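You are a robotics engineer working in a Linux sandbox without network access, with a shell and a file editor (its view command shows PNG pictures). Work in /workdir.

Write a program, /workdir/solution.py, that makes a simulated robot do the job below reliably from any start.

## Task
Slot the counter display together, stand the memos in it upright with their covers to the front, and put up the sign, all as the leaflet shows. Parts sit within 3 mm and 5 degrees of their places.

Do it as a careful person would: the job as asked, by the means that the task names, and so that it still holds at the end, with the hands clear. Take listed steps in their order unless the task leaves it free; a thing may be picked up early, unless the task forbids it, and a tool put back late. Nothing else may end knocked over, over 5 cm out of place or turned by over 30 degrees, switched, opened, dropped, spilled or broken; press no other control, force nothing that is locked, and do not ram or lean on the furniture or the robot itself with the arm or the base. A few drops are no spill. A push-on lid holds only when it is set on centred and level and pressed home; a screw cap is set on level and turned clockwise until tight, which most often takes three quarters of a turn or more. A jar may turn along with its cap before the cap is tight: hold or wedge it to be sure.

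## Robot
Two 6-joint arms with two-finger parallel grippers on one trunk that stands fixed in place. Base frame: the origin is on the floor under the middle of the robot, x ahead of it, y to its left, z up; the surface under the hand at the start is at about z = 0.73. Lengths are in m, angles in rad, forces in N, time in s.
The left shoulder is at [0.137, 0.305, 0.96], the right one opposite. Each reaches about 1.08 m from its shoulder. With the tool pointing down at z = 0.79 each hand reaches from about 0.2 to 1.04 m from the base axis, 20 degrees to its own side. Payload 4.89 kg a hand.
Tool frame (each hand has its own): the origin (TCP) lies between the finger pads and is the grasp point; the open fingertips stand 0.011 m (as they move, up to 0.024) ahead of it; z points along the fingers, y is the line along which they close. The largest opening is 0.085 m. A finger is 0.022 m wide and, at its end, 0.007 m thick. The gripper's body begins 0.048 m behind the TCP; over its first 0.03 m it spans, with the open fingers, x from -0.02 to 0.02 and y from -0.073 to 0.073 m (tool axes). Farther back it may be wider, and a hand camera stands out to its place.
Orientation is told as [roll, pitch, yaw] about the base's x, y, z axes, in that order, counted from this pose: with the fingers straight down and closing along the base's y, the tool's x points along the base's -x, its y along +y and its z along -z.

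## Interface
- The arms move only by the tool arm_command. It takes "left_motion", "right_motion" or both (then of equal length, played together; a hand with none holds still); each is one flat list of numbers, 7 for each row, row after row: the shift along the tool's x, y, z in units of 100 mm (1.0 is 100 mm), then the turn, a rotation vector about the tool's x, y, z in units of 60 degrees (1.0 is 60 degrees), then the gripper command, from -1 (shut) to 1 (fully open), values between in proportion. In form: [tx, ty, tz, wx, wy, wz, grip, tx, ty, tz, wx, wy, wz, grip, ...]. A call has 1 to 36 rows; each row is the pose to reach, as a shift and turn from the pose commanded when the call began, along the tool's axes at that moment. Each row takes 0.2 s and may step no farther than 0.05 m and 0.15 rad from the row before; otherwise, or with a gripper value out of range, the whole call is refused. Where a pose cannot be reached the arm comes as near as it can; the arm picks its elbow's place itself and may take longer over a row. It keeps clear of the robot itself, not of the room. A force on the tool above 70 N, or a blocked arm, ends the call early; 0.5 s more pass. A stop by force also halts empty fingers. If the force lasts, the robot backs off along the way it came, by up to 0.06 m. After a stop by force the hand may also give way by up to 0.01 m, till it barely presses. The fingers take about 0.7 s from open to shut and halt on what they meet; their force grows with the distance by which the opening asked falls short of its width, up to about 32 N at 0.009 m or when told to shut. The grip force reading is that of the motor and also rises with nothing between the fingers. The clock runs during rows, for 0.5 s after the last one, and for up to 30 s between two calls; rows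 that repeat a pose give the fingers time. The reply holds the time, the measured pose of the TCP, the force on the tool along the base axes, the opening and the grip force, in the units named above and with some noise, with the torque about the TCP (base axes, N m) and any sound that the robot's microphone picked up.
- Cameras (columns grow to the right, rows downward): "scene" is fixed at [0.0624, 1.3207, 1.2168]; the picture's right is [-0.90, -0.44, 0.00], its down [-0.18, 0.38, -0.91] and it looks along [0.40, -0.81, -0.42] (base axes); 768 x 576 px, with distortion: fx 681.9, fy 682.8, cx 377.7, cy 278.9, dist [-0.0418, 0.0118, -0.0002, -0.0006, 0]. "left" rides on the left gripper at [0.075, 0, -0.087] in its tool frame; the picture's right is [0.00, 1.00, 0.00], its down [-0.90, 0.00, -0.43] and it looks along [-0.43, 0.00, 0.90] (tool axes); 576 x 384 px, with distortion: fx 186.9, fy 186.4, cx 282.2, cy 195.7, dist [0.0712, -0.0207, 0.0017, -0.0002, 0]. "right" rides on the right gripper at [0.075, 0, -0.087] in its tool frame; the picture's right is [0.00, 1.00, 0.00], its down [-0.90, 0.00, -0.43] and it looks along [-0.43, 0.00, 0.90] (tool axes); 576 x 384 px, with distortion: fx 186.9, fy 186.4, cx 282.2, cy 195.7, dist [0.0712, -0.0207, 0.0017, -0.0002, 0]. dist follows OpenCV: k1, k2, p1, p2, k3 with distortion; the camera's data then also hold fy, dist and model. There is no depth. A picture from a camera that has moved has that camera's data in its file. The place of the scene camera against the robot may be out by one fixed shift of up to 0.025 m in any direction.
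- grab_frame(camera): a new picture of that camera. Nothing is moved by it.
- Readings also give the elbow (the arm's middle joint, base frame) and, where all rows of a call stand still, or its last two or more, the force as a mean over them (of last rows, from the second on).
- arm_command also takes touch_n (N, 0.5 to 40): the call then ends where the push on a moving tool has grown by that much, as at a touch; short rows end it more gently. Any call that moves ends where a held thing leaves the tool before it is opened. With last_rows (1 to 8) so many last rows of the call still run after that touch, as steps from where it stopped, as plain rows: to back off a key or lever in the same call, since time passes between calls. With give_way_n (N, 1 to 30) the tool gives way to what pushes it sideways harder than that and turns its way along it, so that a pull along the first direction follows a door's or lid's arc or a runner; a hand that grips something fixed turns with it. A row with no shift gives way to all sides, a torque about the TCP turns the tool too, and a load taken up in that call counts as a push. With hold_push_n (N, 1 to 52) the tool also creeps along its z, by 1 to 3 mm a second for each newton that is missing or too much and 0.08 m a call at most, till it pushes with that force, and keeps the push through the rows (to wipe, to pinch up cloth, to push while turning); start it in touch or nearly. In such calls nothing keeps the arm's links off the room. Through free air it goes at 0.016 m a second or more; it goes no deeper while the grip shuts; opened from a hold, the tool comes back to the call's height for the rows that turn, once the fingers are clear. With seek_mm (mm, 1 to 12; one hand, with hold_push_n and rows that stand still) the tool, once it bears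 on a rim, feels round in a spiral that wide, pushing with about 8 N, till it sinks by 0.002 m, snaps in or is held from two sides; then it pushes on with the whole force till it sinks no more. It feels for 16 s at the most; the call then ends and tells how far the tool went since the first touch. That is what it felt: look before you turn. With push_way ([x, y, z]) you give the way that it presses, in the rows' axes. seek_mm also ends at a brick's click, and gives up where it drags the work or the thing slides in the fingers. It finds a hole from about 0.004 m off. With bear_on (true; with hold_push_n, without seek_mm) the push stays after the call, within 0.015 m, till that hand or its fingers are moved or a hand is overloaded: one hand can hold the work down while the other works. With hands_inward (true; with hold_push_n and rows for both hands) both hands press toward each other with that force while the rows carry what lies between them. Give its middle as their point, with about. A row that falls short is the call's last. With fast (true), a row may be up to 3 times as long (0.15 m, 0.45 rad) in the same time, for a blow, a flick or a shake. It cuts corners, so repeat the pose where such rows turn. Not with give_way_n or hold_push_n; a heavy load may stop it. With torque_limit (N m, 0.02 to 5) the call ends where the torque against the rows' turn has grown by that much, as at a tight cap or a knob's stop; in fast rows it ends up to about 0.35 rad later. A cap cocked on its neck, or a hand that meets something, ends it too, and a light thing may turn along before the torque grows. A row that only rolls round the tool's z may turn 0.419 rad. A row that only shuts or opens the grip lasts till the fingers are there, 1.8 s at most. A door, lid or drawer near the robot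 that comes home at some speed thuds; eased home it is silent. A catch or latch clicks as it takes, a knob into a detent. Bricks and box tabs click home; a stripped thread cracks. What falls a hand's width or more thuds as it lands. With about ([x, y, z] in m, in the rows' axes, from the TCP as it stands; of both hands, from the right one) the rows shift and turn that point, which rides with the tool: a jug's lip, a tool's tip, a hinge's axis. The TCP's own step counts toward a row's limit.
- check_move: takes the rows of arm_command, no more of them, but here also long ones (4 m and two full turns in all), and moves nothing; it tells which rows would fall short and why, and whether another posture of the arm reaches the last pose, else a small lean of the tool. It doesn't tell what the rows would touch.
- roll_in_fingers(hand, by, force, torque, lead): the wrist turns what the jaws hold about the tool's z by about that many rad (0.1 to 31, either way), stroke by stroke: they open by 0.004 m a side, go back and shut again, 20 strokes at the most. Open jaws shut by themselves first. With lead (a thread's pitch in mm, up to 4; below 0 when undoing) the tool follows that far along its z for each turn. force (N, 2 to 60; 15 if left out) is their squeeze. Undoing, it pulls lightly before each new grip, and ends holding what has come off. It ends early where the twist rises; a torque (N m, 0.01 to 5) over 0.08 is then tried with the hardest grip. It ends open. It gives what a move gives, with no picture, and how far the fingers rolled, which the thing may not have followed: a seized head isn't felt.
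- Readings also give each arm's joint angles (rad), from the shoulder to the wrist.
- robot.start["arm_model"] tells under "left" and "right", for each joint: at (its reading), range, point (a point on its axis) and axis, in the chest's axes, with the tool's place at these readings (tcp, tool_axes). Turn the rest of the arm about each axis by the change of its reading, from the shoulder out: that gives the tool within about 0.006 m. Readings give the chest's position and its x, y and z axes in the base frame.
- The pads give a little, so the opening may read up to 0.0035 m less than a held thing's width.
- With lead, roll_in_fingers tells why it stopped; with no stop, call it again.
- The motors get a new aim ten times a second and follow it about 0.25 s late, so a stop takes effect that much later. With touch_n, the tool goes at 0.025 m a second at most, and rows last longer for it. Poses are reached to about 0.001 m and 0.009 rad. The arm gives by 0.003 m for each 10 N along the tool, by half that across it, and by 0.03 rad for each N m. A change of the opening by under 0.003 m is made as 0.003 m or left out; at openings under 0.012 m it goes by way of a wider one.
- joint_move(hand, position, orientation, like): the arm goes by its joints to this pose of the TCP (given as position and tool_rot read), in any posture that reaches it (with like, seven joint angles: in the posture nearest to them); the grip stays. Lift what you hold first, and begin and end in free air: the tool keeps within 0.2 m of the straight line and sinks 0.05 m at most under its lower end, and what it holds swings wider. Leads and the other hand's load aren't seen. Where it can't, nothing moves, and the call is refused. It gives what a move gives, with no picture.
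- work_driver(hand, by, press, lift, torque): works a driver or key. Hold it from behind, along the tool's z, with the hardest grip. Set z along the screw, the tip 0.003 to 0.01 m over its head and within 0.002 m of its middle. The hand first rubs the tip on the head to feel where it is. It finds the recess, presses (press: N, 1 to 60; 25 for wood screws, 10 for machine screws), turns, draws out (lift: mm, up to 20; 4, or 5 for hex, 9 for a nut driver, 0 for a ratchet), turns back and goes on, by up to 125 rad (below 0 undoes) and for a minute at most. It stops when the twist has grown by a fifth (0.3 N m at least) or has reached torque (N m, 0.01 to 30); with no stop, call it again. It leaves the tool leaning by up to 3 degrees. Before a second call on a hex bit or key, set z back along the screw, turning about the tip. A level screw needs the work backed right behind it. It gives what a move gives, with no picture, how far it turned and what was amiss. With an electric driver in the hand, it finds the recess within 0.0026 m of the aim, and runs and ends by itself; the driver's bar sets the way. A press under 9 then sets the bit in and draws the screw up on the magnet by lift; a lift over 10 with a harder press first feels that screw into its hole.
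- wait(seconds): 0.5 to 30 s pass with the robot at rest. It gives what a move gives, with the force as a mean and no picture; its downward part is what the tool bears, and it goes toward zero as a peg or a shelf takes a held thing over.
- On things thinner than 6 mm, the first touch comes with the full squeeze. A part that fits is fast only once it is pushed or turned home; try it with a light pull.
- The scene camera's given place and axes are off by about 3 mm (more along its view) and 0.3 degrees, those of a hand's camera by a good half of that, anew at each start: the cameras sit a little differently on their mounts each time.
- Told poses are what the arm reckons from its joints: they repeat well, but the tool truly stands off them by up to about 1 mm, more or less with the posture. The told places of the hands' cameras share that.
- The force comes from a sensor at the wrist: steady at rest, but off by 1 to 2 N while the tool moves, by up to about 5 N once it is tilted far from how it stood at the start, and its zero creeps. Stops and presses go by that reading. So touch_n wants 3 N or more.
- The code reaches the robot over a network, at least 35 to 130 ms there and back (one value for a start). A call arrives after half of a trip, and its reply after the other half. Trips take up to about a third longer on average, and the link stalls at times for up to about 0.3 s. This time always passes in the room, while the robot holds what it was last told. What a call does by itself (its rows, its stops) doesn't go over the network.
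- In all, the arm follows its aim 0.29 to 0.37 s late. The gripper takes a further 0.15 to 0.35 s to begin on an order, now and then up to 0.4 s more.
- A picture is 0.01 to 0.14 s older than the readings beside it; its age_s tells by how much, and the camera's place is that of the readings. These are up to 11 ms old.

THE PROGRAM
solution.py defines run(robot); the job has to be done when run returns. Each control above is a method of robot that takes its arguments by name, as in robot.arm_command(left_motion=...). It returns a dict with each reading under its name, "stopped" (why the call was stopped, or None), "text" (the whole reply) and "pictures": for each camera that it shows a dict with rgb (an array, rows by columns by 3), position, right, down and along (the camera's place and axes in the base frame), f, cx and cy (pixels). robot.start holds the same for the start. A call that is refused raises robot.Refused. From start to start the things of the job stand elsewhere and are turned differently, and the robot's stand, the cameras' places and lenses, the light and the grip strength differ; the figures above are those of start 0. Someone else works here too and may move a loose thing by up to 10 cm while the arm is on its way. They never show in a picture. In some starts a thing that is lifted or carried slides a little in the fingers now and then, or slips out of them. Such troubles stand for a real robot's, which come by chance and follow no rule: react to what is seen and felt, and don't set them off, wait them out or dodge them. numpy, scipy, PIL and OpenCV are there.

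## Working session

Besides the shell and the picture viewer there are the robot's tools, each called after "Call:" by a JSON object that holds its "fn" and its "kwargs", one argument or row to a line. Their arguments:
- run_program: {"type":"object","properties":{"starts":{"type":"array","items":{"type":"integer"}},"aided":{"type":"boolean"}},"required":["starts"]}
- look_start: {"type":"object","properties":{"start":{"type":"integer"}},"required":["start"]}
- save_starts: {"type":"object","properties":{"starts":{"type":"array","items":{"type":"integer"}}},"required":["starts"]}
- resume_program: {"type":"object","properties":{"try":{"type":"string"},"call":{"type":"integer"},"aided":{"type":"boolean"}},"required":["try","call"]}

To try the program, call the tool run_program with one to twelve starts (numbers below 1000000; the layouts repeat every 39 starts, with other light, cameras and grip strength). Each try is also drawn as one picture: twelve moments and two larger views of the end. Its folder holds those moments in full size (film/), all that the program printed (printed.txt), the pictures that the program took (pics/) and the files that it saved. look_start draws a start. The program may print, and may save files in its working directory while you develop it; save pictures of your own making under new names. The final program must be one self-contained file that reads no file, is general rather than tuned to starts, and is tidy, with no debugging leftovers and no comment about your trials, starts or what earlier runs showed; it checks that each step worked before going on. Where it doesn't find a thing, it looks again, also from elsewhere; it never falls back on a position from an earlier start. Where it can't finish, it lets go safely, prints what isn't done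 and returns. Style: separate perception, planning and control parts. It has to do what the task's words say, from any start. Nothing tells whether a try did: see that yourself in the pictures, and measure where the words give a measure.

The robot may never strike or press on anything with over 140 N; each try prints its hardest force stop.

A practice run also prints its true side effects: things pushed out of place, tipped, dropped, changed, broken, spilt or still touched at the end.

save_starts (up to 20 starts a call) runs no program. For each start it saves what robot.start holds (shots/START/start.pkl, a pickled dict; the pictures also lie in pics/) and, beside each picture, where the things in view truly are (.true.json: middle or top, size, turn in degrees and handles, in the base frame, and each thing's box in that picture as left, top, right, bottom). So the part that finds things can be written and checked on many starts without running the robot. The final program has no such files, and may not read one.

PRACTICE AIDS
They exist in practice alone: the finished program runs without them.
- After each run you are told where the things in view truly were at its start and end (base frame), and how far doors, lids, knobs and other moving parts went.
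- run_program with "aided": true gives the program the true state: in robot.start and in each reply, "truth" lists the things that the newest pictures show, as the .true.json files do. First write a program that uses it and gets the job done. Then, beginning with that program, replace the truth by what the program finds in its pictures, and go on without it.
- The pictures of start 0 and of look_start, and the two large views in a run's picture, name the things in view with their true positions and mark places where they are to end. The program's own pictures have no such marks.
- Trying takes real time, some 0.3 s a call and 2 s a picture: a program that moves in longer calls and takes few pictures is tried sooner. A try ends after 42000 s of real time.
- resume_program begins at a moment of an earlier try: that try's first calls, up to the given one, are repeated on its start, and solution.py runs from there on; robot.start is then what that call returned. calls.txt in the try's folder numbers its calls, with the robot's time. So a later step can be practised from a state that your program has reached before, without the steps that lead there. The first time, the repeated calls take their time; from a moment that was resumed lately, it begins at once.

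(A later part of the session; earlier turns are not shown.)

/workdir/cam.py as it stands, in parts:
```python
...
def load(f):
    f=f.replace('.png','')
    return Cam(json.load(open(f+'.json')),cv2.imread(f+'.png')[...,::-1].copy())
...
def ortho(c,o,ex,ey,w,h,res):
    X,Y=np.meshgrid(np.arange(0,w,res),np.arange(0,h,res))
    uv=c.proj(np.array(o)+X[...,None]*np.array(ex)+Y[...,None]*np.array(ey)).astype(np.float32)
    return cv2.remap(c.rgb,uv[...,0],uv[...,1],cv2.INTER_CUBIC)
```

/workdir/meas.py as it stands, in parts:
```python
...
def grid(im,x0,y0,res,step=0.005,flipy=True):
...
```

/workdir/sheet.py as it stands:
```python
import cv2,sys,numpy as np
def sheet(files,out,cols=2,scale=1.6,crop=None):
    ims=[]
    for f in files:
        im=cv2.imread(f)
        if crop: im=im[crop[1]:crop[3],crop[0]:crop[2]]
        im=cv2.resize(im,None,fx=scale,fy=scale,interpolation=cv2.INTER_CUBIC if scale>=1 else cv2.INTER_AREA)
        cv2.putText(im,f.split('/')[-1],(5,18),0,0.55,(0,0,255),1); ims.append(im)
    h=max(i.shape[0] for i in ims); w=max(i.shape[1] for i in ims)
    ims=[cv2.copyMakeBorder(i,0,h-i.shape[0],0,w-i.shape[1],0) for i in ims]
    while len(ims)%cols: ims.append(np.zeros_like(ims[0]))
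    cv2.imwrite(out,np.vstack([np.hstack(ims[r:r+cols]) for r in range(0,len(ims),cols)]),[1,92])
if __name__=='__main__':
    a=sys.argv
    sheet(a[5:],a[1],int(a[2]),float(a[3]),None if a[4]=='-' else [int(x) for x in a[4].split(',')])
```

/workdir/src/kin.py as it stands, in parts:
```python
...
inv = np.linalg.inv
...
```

Call:
{"fn": "run_program", "kwargs": {
  "starts": [10,13],
  "aided": true
}}

```text
start 10: the program ran to its end; ended at 221 s after 225 calls; force stops 0; side effects: none; picture: runs/007_start10/film.png
truly, at the start (base frame, m): display base middle [0.516, 0.52, 0.766], turned -121.0 degrees; slotted upright middle [0.327, 0.602, 0.789], turned -87.0 degrees; slotted upright middle [0.329, 0.562, 0.789], turned -87.0 degrees; slotted upright middle [0.331, 0.522, 0.789], turned -87.0 degrees; slotted upright middle [0.333, 0.482, 0.789], turned -87.0 degrees; name rail middle [0.519, 0.791, 0.756], turned -12.0 degrees; slotted rail middle [0.526, 0.826, 0.756], turned -12.0 degrees; slotted rail middle [0.534, 0.861, 0.756], turned -12.0 degrees; slotted rail middle [0.542, 0.896, 0.756], turned -12.0 degrees; pocket memo middle [0.539, 0.273, 0.799], turned -100.0 degrees; pocket memo middle [0.404, 0.148, 0.799], turned -101.0 degrees; pocket memo middle [0.457, 0.287, 0.799], turned -100.0 degrees; pocket memo middle [0.486, 0.132, 0.799], turned -101.0 degrees; pocket memo middle [0.415, 0.294, 0.799], turned -100.0 degrees; pocket memo middle [0.581, 0.265, 0.799], turned -100.0 degrees; pocket memo middle [0.445, 0.14, 0.799], turned -101.0 degrees
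truly, at the end (base frame, m): display base middle [0.516, 0.52, 0.766], turned -121.0 degrees; slotted upright middle [0.327, 0.602, 0.789], turned -87.0 degrees; slotted upright middle [0.329, 0.562, 0.789], turned -87.0 degrees; slotted upright middle [0.331, 0.522, 0.789], turned -87.0 degrees; slotted upright middle [0.333, 0.482, 0.789], turned -87.0 degrees; name rail middle [0.519, 0.791, 0.756], turned -12.0 degrees; slotted rail middle [0.526, 0.826, 0.756], turned -12.0 degrees; slotted rail middle [0.534, 0.861, 0.756], turned -12.0 degrees; slotted rail middle [0.542, 0.896, 0.756], turned -12.0 degrees; pocket memo middle [0.539, 0.273, 0.799], turned -100.0 degrees; pocket memo middle [0.404, 0.148, 0.799], turned -101.0 degrees; pocket memo middle [0.457, 0.287, 0.799], turned -100.0 degrees; pocket memo middle [0.486, 0.132, 0.799], turned -101.0 degrees; pocket memo middle [0.415, 0.294, 0.799], turned -100.0 degrees; pocket memo middle [0.581, 0.265, 0.799], turned -100.0 degrees; pocket memo middle [0.445, 0.14, 0.799], turned -101.0 degrees
es: [[1.0, 0.0, 0.0001], [0.0, 1.0, 0.0001], [-0.0001, -0.0001, 1.0]]
{'stopped': None, 'text': 'every row is in reach', 'every row is in reach': '', 'truth': [{'name': 'display base', 'centre': [0.516, 0.52, 0.766], 'size': [0.328, 0.089, 0.072], 'yaw': -121.0, 'tilt': 0, 'foot_top_z': [0.73, 0.802]}, {'name': 'slotted upright', 'centre': [0.327, 0.602, 0.789], 'size': [0.004, 0.073, 0.106], 'yaw': -87.0, 'tilt': 1, 'foot_top_z': [0.736, 0.842]}, {'name': 'slotted upright', 'centre': [0.329, 0.562, 0.789], 'size': [0.004, 0.073, 0.106], 'yaw': -87.0, 'tilt': 1, 'foot_top_z': [0.736, 0.842]}, {'name': 'slotted upright', 'centre': [0.331, 0.522, 0.789], 'size': [0.004, 0.073, 0.106], 'yaw': -87.0, 'tilt': 1, 'foot_top_z':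 [0.736, 0.842]}, {'name': 'slotted upright', 'centre': [0.333, 0.482, 0.789], 'size': [0.004, 0.073, 0.106], 'yaw': -87.0, 'tilt': 1, 'foot_top_z': [0.736, 0.842]}, {'name': 'name rail', 'centre': [0.519, 0.791, 0.756], 'size': [0.288, 0.004, 0.04], 'yaw': -12.0, 'tilt': 0, 'foot_top_z': [0.736, 0.776]}, {'name': 'slotted rail', 'centre': [0.526, 0.826, 0.756], 'size': [0.288, 0.004, 0.04], 'yaw': -12.0, 'tilt': 0, 'foot_top_z': [0.736, 0.776]}, {'name': 'slotted rail', 'centre': [0.534, 0.861, 0.756], 'size': [0.288, 0.004, 0.04], 'yaw': -12.0, 'tilt': 0, 'foot_top_z': [0.736, 0.776]}, {'name': 'slotted rail', 'centre': [0.542, 0.896, 0.756], 'size': [0.288, 0.004, 0.04], 'yaw': -12.0, 'tilt': 0, 'foot_top_z': [0.736, 0.776]}, {'name': 'pocket memo', 'centre': [0.539, 0.273, 0.799], 'size': [0.081, 0.008, 0.127], 'yaw': -100.0, 'tilt': 0, 'foot_top_z': [0.736, 0.863]}, {'name': 'pocket memo', 'centre': [0.404, 0.148, 0.799], 'size': [0.081, 0.008, 0.127], 'yaw': -101.0, 'tilt': 0, 'foot_top_z': [0.736, 0.863]}, {'name': 'pocket memo', 'centre': [0.457, 0.287, 0.799], 'size': [0.081, 0.008, 0.127], 'yaw': -100.0, 'tilt': 0, 'foot_top_z': [0.736, 0.863]}, {'name': 'pocket memo', 'centre': [0.486, 0.132, 0.799], 'size': [0.081, 0.008, 0.127], 'yaw': -101.0, 'tilt': 0, 'foot_top_z': [0.736, 0.863]}, {'name': 'pocket memo', 'centre': [0.415, 0.294, 0.799], 'size': [0.081, 0.008, 0.127], 'yaw': -100.0, 'tilt': 0, 'foot_top_z': [0.736, 0.863]}, {'name': 'pocket memo', 'centre': [0.581, 0.265, 0.799], 'size': [0.081, 0.008, 0.127], 'yaw': -100.0, 'tilt': 0, 'foot_top_z': [0.736, 0.863]}, {'name': 'pocket memo', 'centre': [0.445, 0.14, 0.799], 'size': [0.081, 0.008, 0.127], 'yaw': -101.0, 'tilt': 0, 'foot_top_z': [0.736, 0.863]}], 'pictures': {}}

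start 13: the program ran to its end; ended at 219 s after 225 calls; force stops 0; side effects: none; picture: runs/007_start13/film.png
truly, at the start (base frame, m): display base middle [0.87, 0.047, 0.766], turned -125.0 degrees; slotted upright middle [0.741, 0.233, 0.789], turned -154.0 degrees; slotted upright middle [0.705, 0.215, 0.789], turned -154.0 degrees; slotted upright middle [0.669, 0.198, 0.789], turned -154.0 degrees; slotted upright middle [0.633, 0.181, 0.789], turned -154.0 degrees; name rail middle [0.974, 0.272, 0.756], turned -54.0 degrees; slotted rail middle [1.003, 0.293, 0.756], turned -54.0 degrees; slotted rail middle [1.032, 0.315, 0.756], turned -54.0 degrees; slotted rail middle [1.061, 0.336, 0.756], turned -54.0 degrees; pocket memo middle [0.584, -0.048, 0.799], turned -152.0 degrees; pocket memo middle [0.427, -0.133, 0.799], turned -121.0 degrees; pocket memo middle [0.545, 0.026, 0.799], turned -152.0 degrees; pocket memo middle [0.499, -0.177, 0.799], turned -121.0 degrees; pocket memo middle [0.526, 0.063, 0.799], turned -152.0 degrees; pocket memo middle [0.604, -0.086, 0.799], turned -152.0 degrees; pocket memo middle [0.463, -0.155, 0.799], turned -121.0 degrees
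truly, at the end (base frame, m): display base middle [0.87, 0.047, 0.766], turned -125.0 degrees; slotted upright middle [0.741, 0.233, 0.789], turned -154.0 degrees; slotted upright middle [0.705, 0.215, 0.789], turned -154.0 degrees; slotted upright middle [0.669, 0.198, 0.789], turned -154.0 degrees; slotted upright middle [0.633, 0.181, 0.789], turned -154.0 degrees; name rail middle [0.974, 0.272, 0.756], turned -54.0 degrees; slotted rail middle [1.003, 0.293, 0.756], turned -54.0 degrees; slotted rail middle [1.032, 0.315, 0.756], turned -54.0 degrees; slotted rail middle [1.061, 0.336, 0.756], turned -54.0 degrees; pocket memo middle [0.584, -0.048, 0.799], turned -152.0 degrees; pocket memo middle [0.427, -0.133, 0.799], turned -121.0 degrees; pocket memo middle [0.545, 0.026, 0.799], turned -152.0 degrees; pocket memo middle [0.499, -0.177, 0.799], turned -121.0 degrees; pocket memo middle [0.526, 0.063, 0.799], turned -152.0 degrees; pocket memo middle [0.604, -0.086, 0.799], turned -152.0 degrees; pocket memo middle [0.463, -0.155, 0.799], turned -121.0 degrees
 [[1.0, 0.0, 0.0001], [0.0, 1.0, 0.0], [-0.0001, 0.0, 1.0]]
{'stopped': None, 'text': 'every row is in reach', 'every row is in reach': '', 'truth': [{'name': 'display base', 'centre': [0.87, 0.047, 0.766], 'size': [0.328, 0.089, 0.072], 'yaw': -125.0, 'tilt': 0, 'foot_top_z': [0.73, 0.802]}, {'name': 'slotted upright', 'centre': [0.741, 0.233, 0.789], 'size': [0.004, 0.073, 0.106], 'yaw': -154.0, 'tilt': 1, 'foot_top_z': [0.736, 0.842]}, {'name': 'slotted upright', 'centre': [0.705, 0.215, 0.789], 'size': [0.004, 0.073, 0.106], 'yaw': -154.0, 'tilt': 1, 'foot_top_z': [0.736, 0.842]}, {'name': 'slotted upright', 'centre': [0.669, 0.198, 0.789], 'size': [0.004, 0.073, 0.106], 'yaw': -154.0, 'tilt': 1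, 'foot_top_z': [0.736, 0.842]}, {'name': 'slotted upright', 'centre': [0.633, 0.181, 0.789], 'size': [0.004, 0.073, 0.106], 'yaw': -154.0, 'tilt': 1, 'foot_top_z': [0.736, 0.842]}, {'name': 'name rail', 'centre': [0.974, 0.272, 0.756], 'size': [0.288, 0.004, 0.04], 'yaw': -54.0, 'tilt': 0, 'foot_top_z': [0.736, 0.776]}, {'name': 'slotted rail', 'centre': [1.003, 0.293, 0.756], 'size': [0.288, 0.004, 0.04], 'yaw': -54.0, 'tilt': 0, 'foot_top_z': [0.736, 0.776]}, {'name': 'slotted rail', 'centre': [1.032, 0.315, 0.756], 'size': [0.288, 0.004, 0.04], 'yaw': -54.0, 'tilt': 0, 'foot_top_z': [0.736, 0.776]}, {'name': 'slotted rail', 'centre': [1.061, 0.336, 0.756], 'size': [0.288, 0.004, 0.04], 'yaw': -54.0, 'tilt': 0, 'foot_top_z': [0.736, 0.776]}, {'name': 'pocket memo', 'centre': [0.584, -0.048, 0.799], 'size': [0.081, 0.008, 0.127], 'yaw': -152.0, 'tilt': 0, 'foot_top_z': [0.736, 0.863]}, {'name': 'pocket memo', 'centre': [0.427, -0.133, 0.799], 'size': [0.081, 0.008, 0.127], 'yaw': -121.0, 'tilt': 0, 'foot_top_z': [0.736, 0.863]}, {'name': 'pocket memo', 'centre': [0.545, 0.026, 0.799], 'size': [0.081, 0.008, 0.127], 'yaw': -152.0, 'tilt': 0, 'foot_top_z': [0.736, 0.863]}, {'name': 'pocket memo', 'centre': [0.499, -0.177, 0.799], 'size': [0.081, 0.008, 0.127], 'yaw': -121.0, 'tilt': 0, 'foot_top_z': [0.736, 0.863]}, {'name': 'pocket memo', 'centre': [0.526, 0.063, 0.799], 'size': [0.081, 0.008, 0.127], 'yaw': -152.0, 'tilt': 0, 'foot_top_z': [0.736, 0.863]}, {'name': 'pocket memo', 'centre': [0.604, -0.086, 0.799], 'size': [0.081, 0.008, 0.127], 'yaw': -152.0, 'tilt': 0, 'foot_top_z': [0.736, 0.863]}, {'name': 'pocket memo', 'centre': [0.463, -0.155, 0.799], 'size': [0.081, 0.008, 0.127], 'yaw': -121.0, 'tilt': 0, 'foot_top_z': [0.736, 0.863]}], 'pictures': {}}
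```

View /workdir/v/a.jpg

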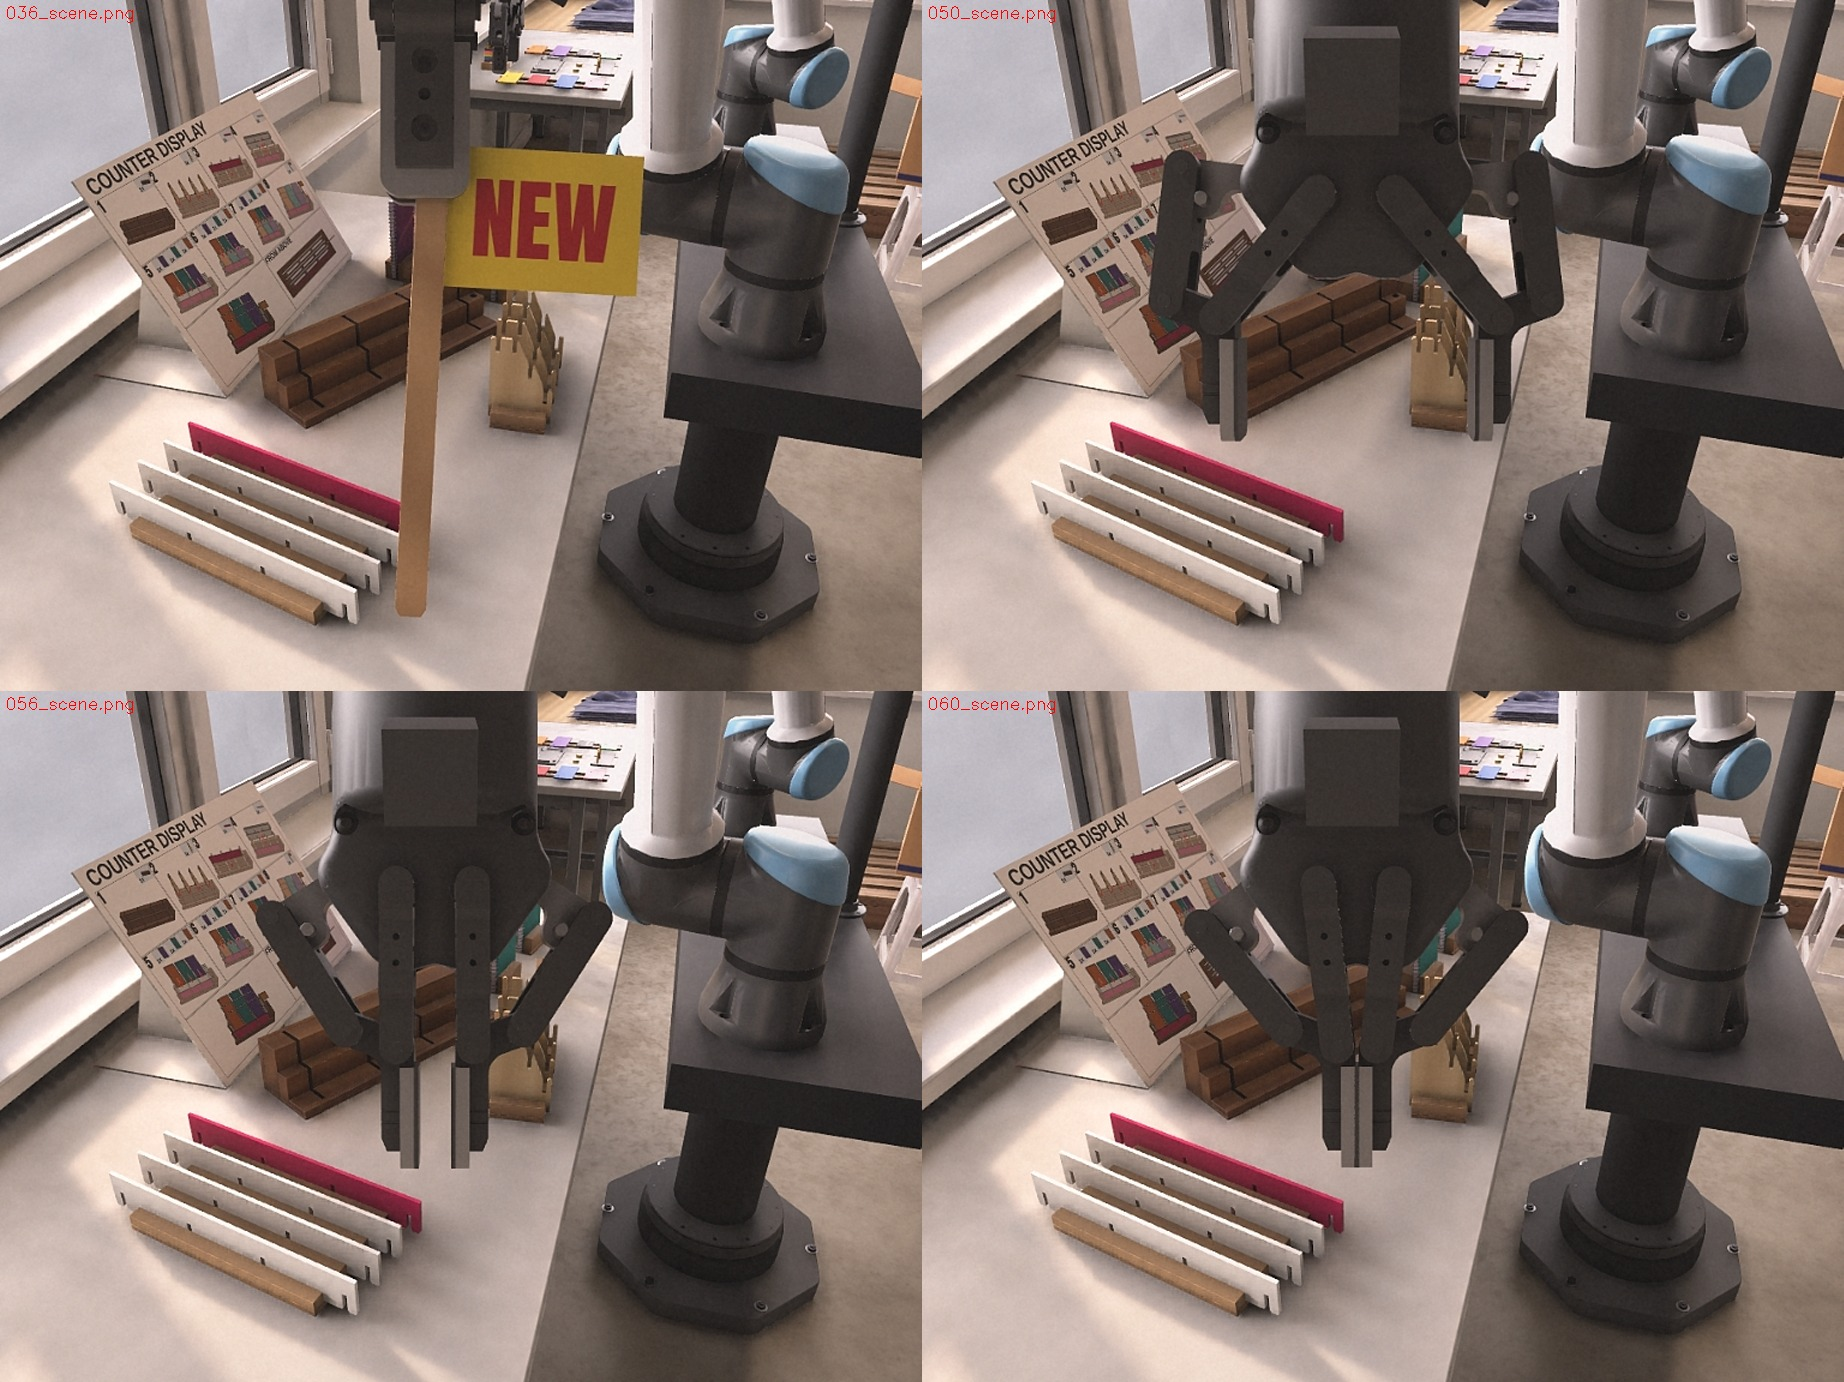

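```bash
cd /workdir
python3 - <<'E'
import pickle,numpy as np
from scipy.spatial.transform import Rotation as R
import matplotlib
E
python3 - <<'E'
import pickle,numpy as np
from scipy.spatial.transform import Rotation as R
np.set_printoptions(precision=1,suppress=True,linewidth=200)
log=pickle.load(open('/workdir/runs/007_start10/log.pkl','rb'))
T0=log[23][1]
def v(T,T0): D=np.linalg.inv(T0)@T; return np.r_[D[:3,3],R.from_matrix(D[:3,:3]).as_rotvec()]*1000
for ax in range(6):
    L=[l for l in log if l[0]==f'ramp{ax}']
    print(ax,np.array([v(l[2],T0)[ax] for l in L]))
    print('  other',np.abs(np.array([np.delete(v(l[2],T0),ax) for l in L])).max(0))
for tag in ('rand','rand2'):
    L=[l for l in log if l[0]==tag]
    E=np.array([v(l[2],l[1]) for l in L]); print(tag,E.mean(0),E.std(0),np.abs(E).max(0))
for l in L[:12]: print(v(l[1],T0),v(l[2],T0),v(l[2],l[1]))
E
```

```text
0 [-0.1 -0.1  1.   1.   1.   1.   1.9  1.9  2.   2.   3.1  3.1  3.2  3.2  2.   2.1  2.1  2.1  0.7  0.7  0.7  0.7 -0.2 -0.1]
  other [0.6 0.5 0.  0.  2. ]
1 [0.1 0.1 1.  1.  1.  1.  1.  2.1 2.  2.  2.3 3.2 3.1 2.2 2.3 2.3 2.3 1.3 1.4 1.4 1.4 0.5 0.6 0.5]
  other [0.6 0.5 0.  0.  2. ]
2 [-0.5  0.6  0.6  0.6  0.6  0.6  1.5  1.5  1.5  2.6  2.6  2.6  2.6  2.6  2.6  1.6  1.7  1.7  1.7  0.4  0.5  0.5 -0.6 -0.6]
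  other [0.5 0.5 0.  0.  0. ]
3 [ 0.  0.  7.  9.  9.  9.  9. 18. 18. 18. 19. 19. 19. 19. 19. 19. 19. 11. 11. 11. 11.  2.  2.  2.]
  other [0.5 0.6 0.8 5.  2. ]
4 [ 0.  0.  0.  9.  9.  9. 12. 10. 19. 19. 19. 19. 19. 19. 19. 19. 19. 11. 11. 11. 11.  2.  2.  2.]
  other [0.3 0.1 0.9 5.  1. ]
5 [-0. -0.  9.  9.  9.  9.  9. 18. 18. 18. 18. 26. 26. 18. 18. 18. 18.  9.  9.  9.  9.  9. -0. -0.]
  other [0.1 0.1 1.  2.  3. ]
rand [-0.1  0.1 -0.6  0.1  0.5  0.9] [0.2 0.3 0.3 2.1 2.3 2.4] [0.6 0.8 1.2 4.1 5.3 4.8]
rand2 [ 0.1  0.2 -0.8  1.5  0.   2. ] [0.3 0.3 0.3 2.2 1.9 1.9] [0.6 0.7 1.5 5.6 4.3 5.9]
[-1.9  2.8  1.8 -0.7 12.5  4.1] [-1.6  2.3  0.9 -0.  11.   4. ] [ 0.3 -0.5 -0.9  0.7 -1.5 -0.1]
[ 0.9  2.5 -2.6 13.4 -4.7 -7. ] [ 1.1  2.8 -3.4 14.  -3.  -5. ] [ 0.2  0.3 -0.8  0.6  1.7  2. ]
[  3.    1.7  -0.1  -3.1  15.1 -16.5] [  3.2   2.3  -1.1   0.1  14.  -14. ] [ 0.2  0.6 -1.   3.2 -1.1  2.5]
[  1.3   1.7   1.8  -7.1  11.9 -11. ] [ 1.8  1.9  0.8 -3.  12.  -8. ] [ 0.6  0.2 -1.   4.1  0.2  3. ]
[ -0.8  -0.5   0.2 -15.5  -3.7 -20. ] [ -0.6  -0.2  -0.6 -10.1  -2.9 -20. ] [ 0.2  0.3 -0.8  5.4  0.9 -0. ]
[ 1.5  2.1 -2.2  8.2 12.8 19.3] [ 1.7  2.5 -2.9  6.9 11.1 23. ] [ 0.2  0.4 -0.7 -1.3 -1.7  3.7]
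[ 2.1 -0.5  2.9 19.   0.1 10.1] [ 2.2 -0.3  2.5 18.  -1.9 11. ] [ 0.1  0.2 -0.4 -0.9 -2.   0.9]
[ 2.5 -0.1  2.2  8.1 -8.2 10.7] [ 2.9  0.1  1.7 12.1 -7.9 14. ] [ 0.4  0.2 -0.5  4.   0.3  3.3]
[  0.4  -2.4  -0.7 -17.1  -1.   -2.9] [  0.3  -2.3  -1.5 -19.   -3.   -0. ] [-0.1  0.2 -0.8 -1.9 -2.1  2.8]
[-0.5  0.5 -2.3 17.4  7.4 13. ] [ 0.1  0.8 -3.  22.9 11.2 17.9] [ 0.6  0.3 -0.7  5.6  3.9  4.9]
[ 2.4  0.5 -2.8  8.5  2.8 13. ] [ 2.6  0.4 -3.6  5.   2.  16. ] [ 0.2 -0.1 -0.8 -3.5 -0.7  3. ]
[  0.2   1.9   3.   -6.  -13.2  -4.3] [ -0.3   1.8   2.2  -7.  -12.   -5. ] [-0.5 -0.1 -0.8 -1.1  1.2 -0.7]Traceback (most recent call last):
  File "<stdin>", line 3, in <module>
ModuleNotFoundError: No module named 'matplotlib'
```

```bash
cd /workdir
python3 - <<'E'
from meas import *
import glob
P='runs/004_start10/pics/'
c0=np.array([0.516,0.52,0]); yaw=np.radians(-121); ex=np.array([np.cos(yaw),np.sin(yaw),0]); ey=np.array([-ex[1],ex[0],0]); ez=np.array([0,0,1.])
res=0.0002
out=[]
c=load(P+'025_left')
for z,y0,y1 in ((0.802,0.05,0.0),(0.772,0.02,-0.02),(0.742,-0.005,-0.05)):
    c=load(P+'027_left')
    im=ortho(c,c0-ex*0.175+ey*y0+ez*z,ex,-ey,0.35,y0-y1,res)
    out.append(grid(np.clip(im*2.0,0,255).astype(np.uint8),-0.175,y0,res))
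for z,y0,y1 in ((0.802,0.05,0.0),(0.772,0.02,-0.02),(0.742,-0.005,-0.05)):
    c=load(P+'034_left')
    im=ortho(c,c0-ex*0.175+ey*y0+ez*z,ex,-ey,0.35,y0-y1,res)
    out.append(grid(np.clip(im*2.0,0,255).astype(np.uint8),-0.175,y0,res))
cv2.imwrite('v/a.jpg',np.vstack([o[:,:1750] for o in out]))
E
P=runs/006_start10/pics; python3 sheet.py v/b.jpg 3 1.3 50,0,526,300 $(ls $P/*left.png | sed -n '2,10p')
```

```text
(no output)
```

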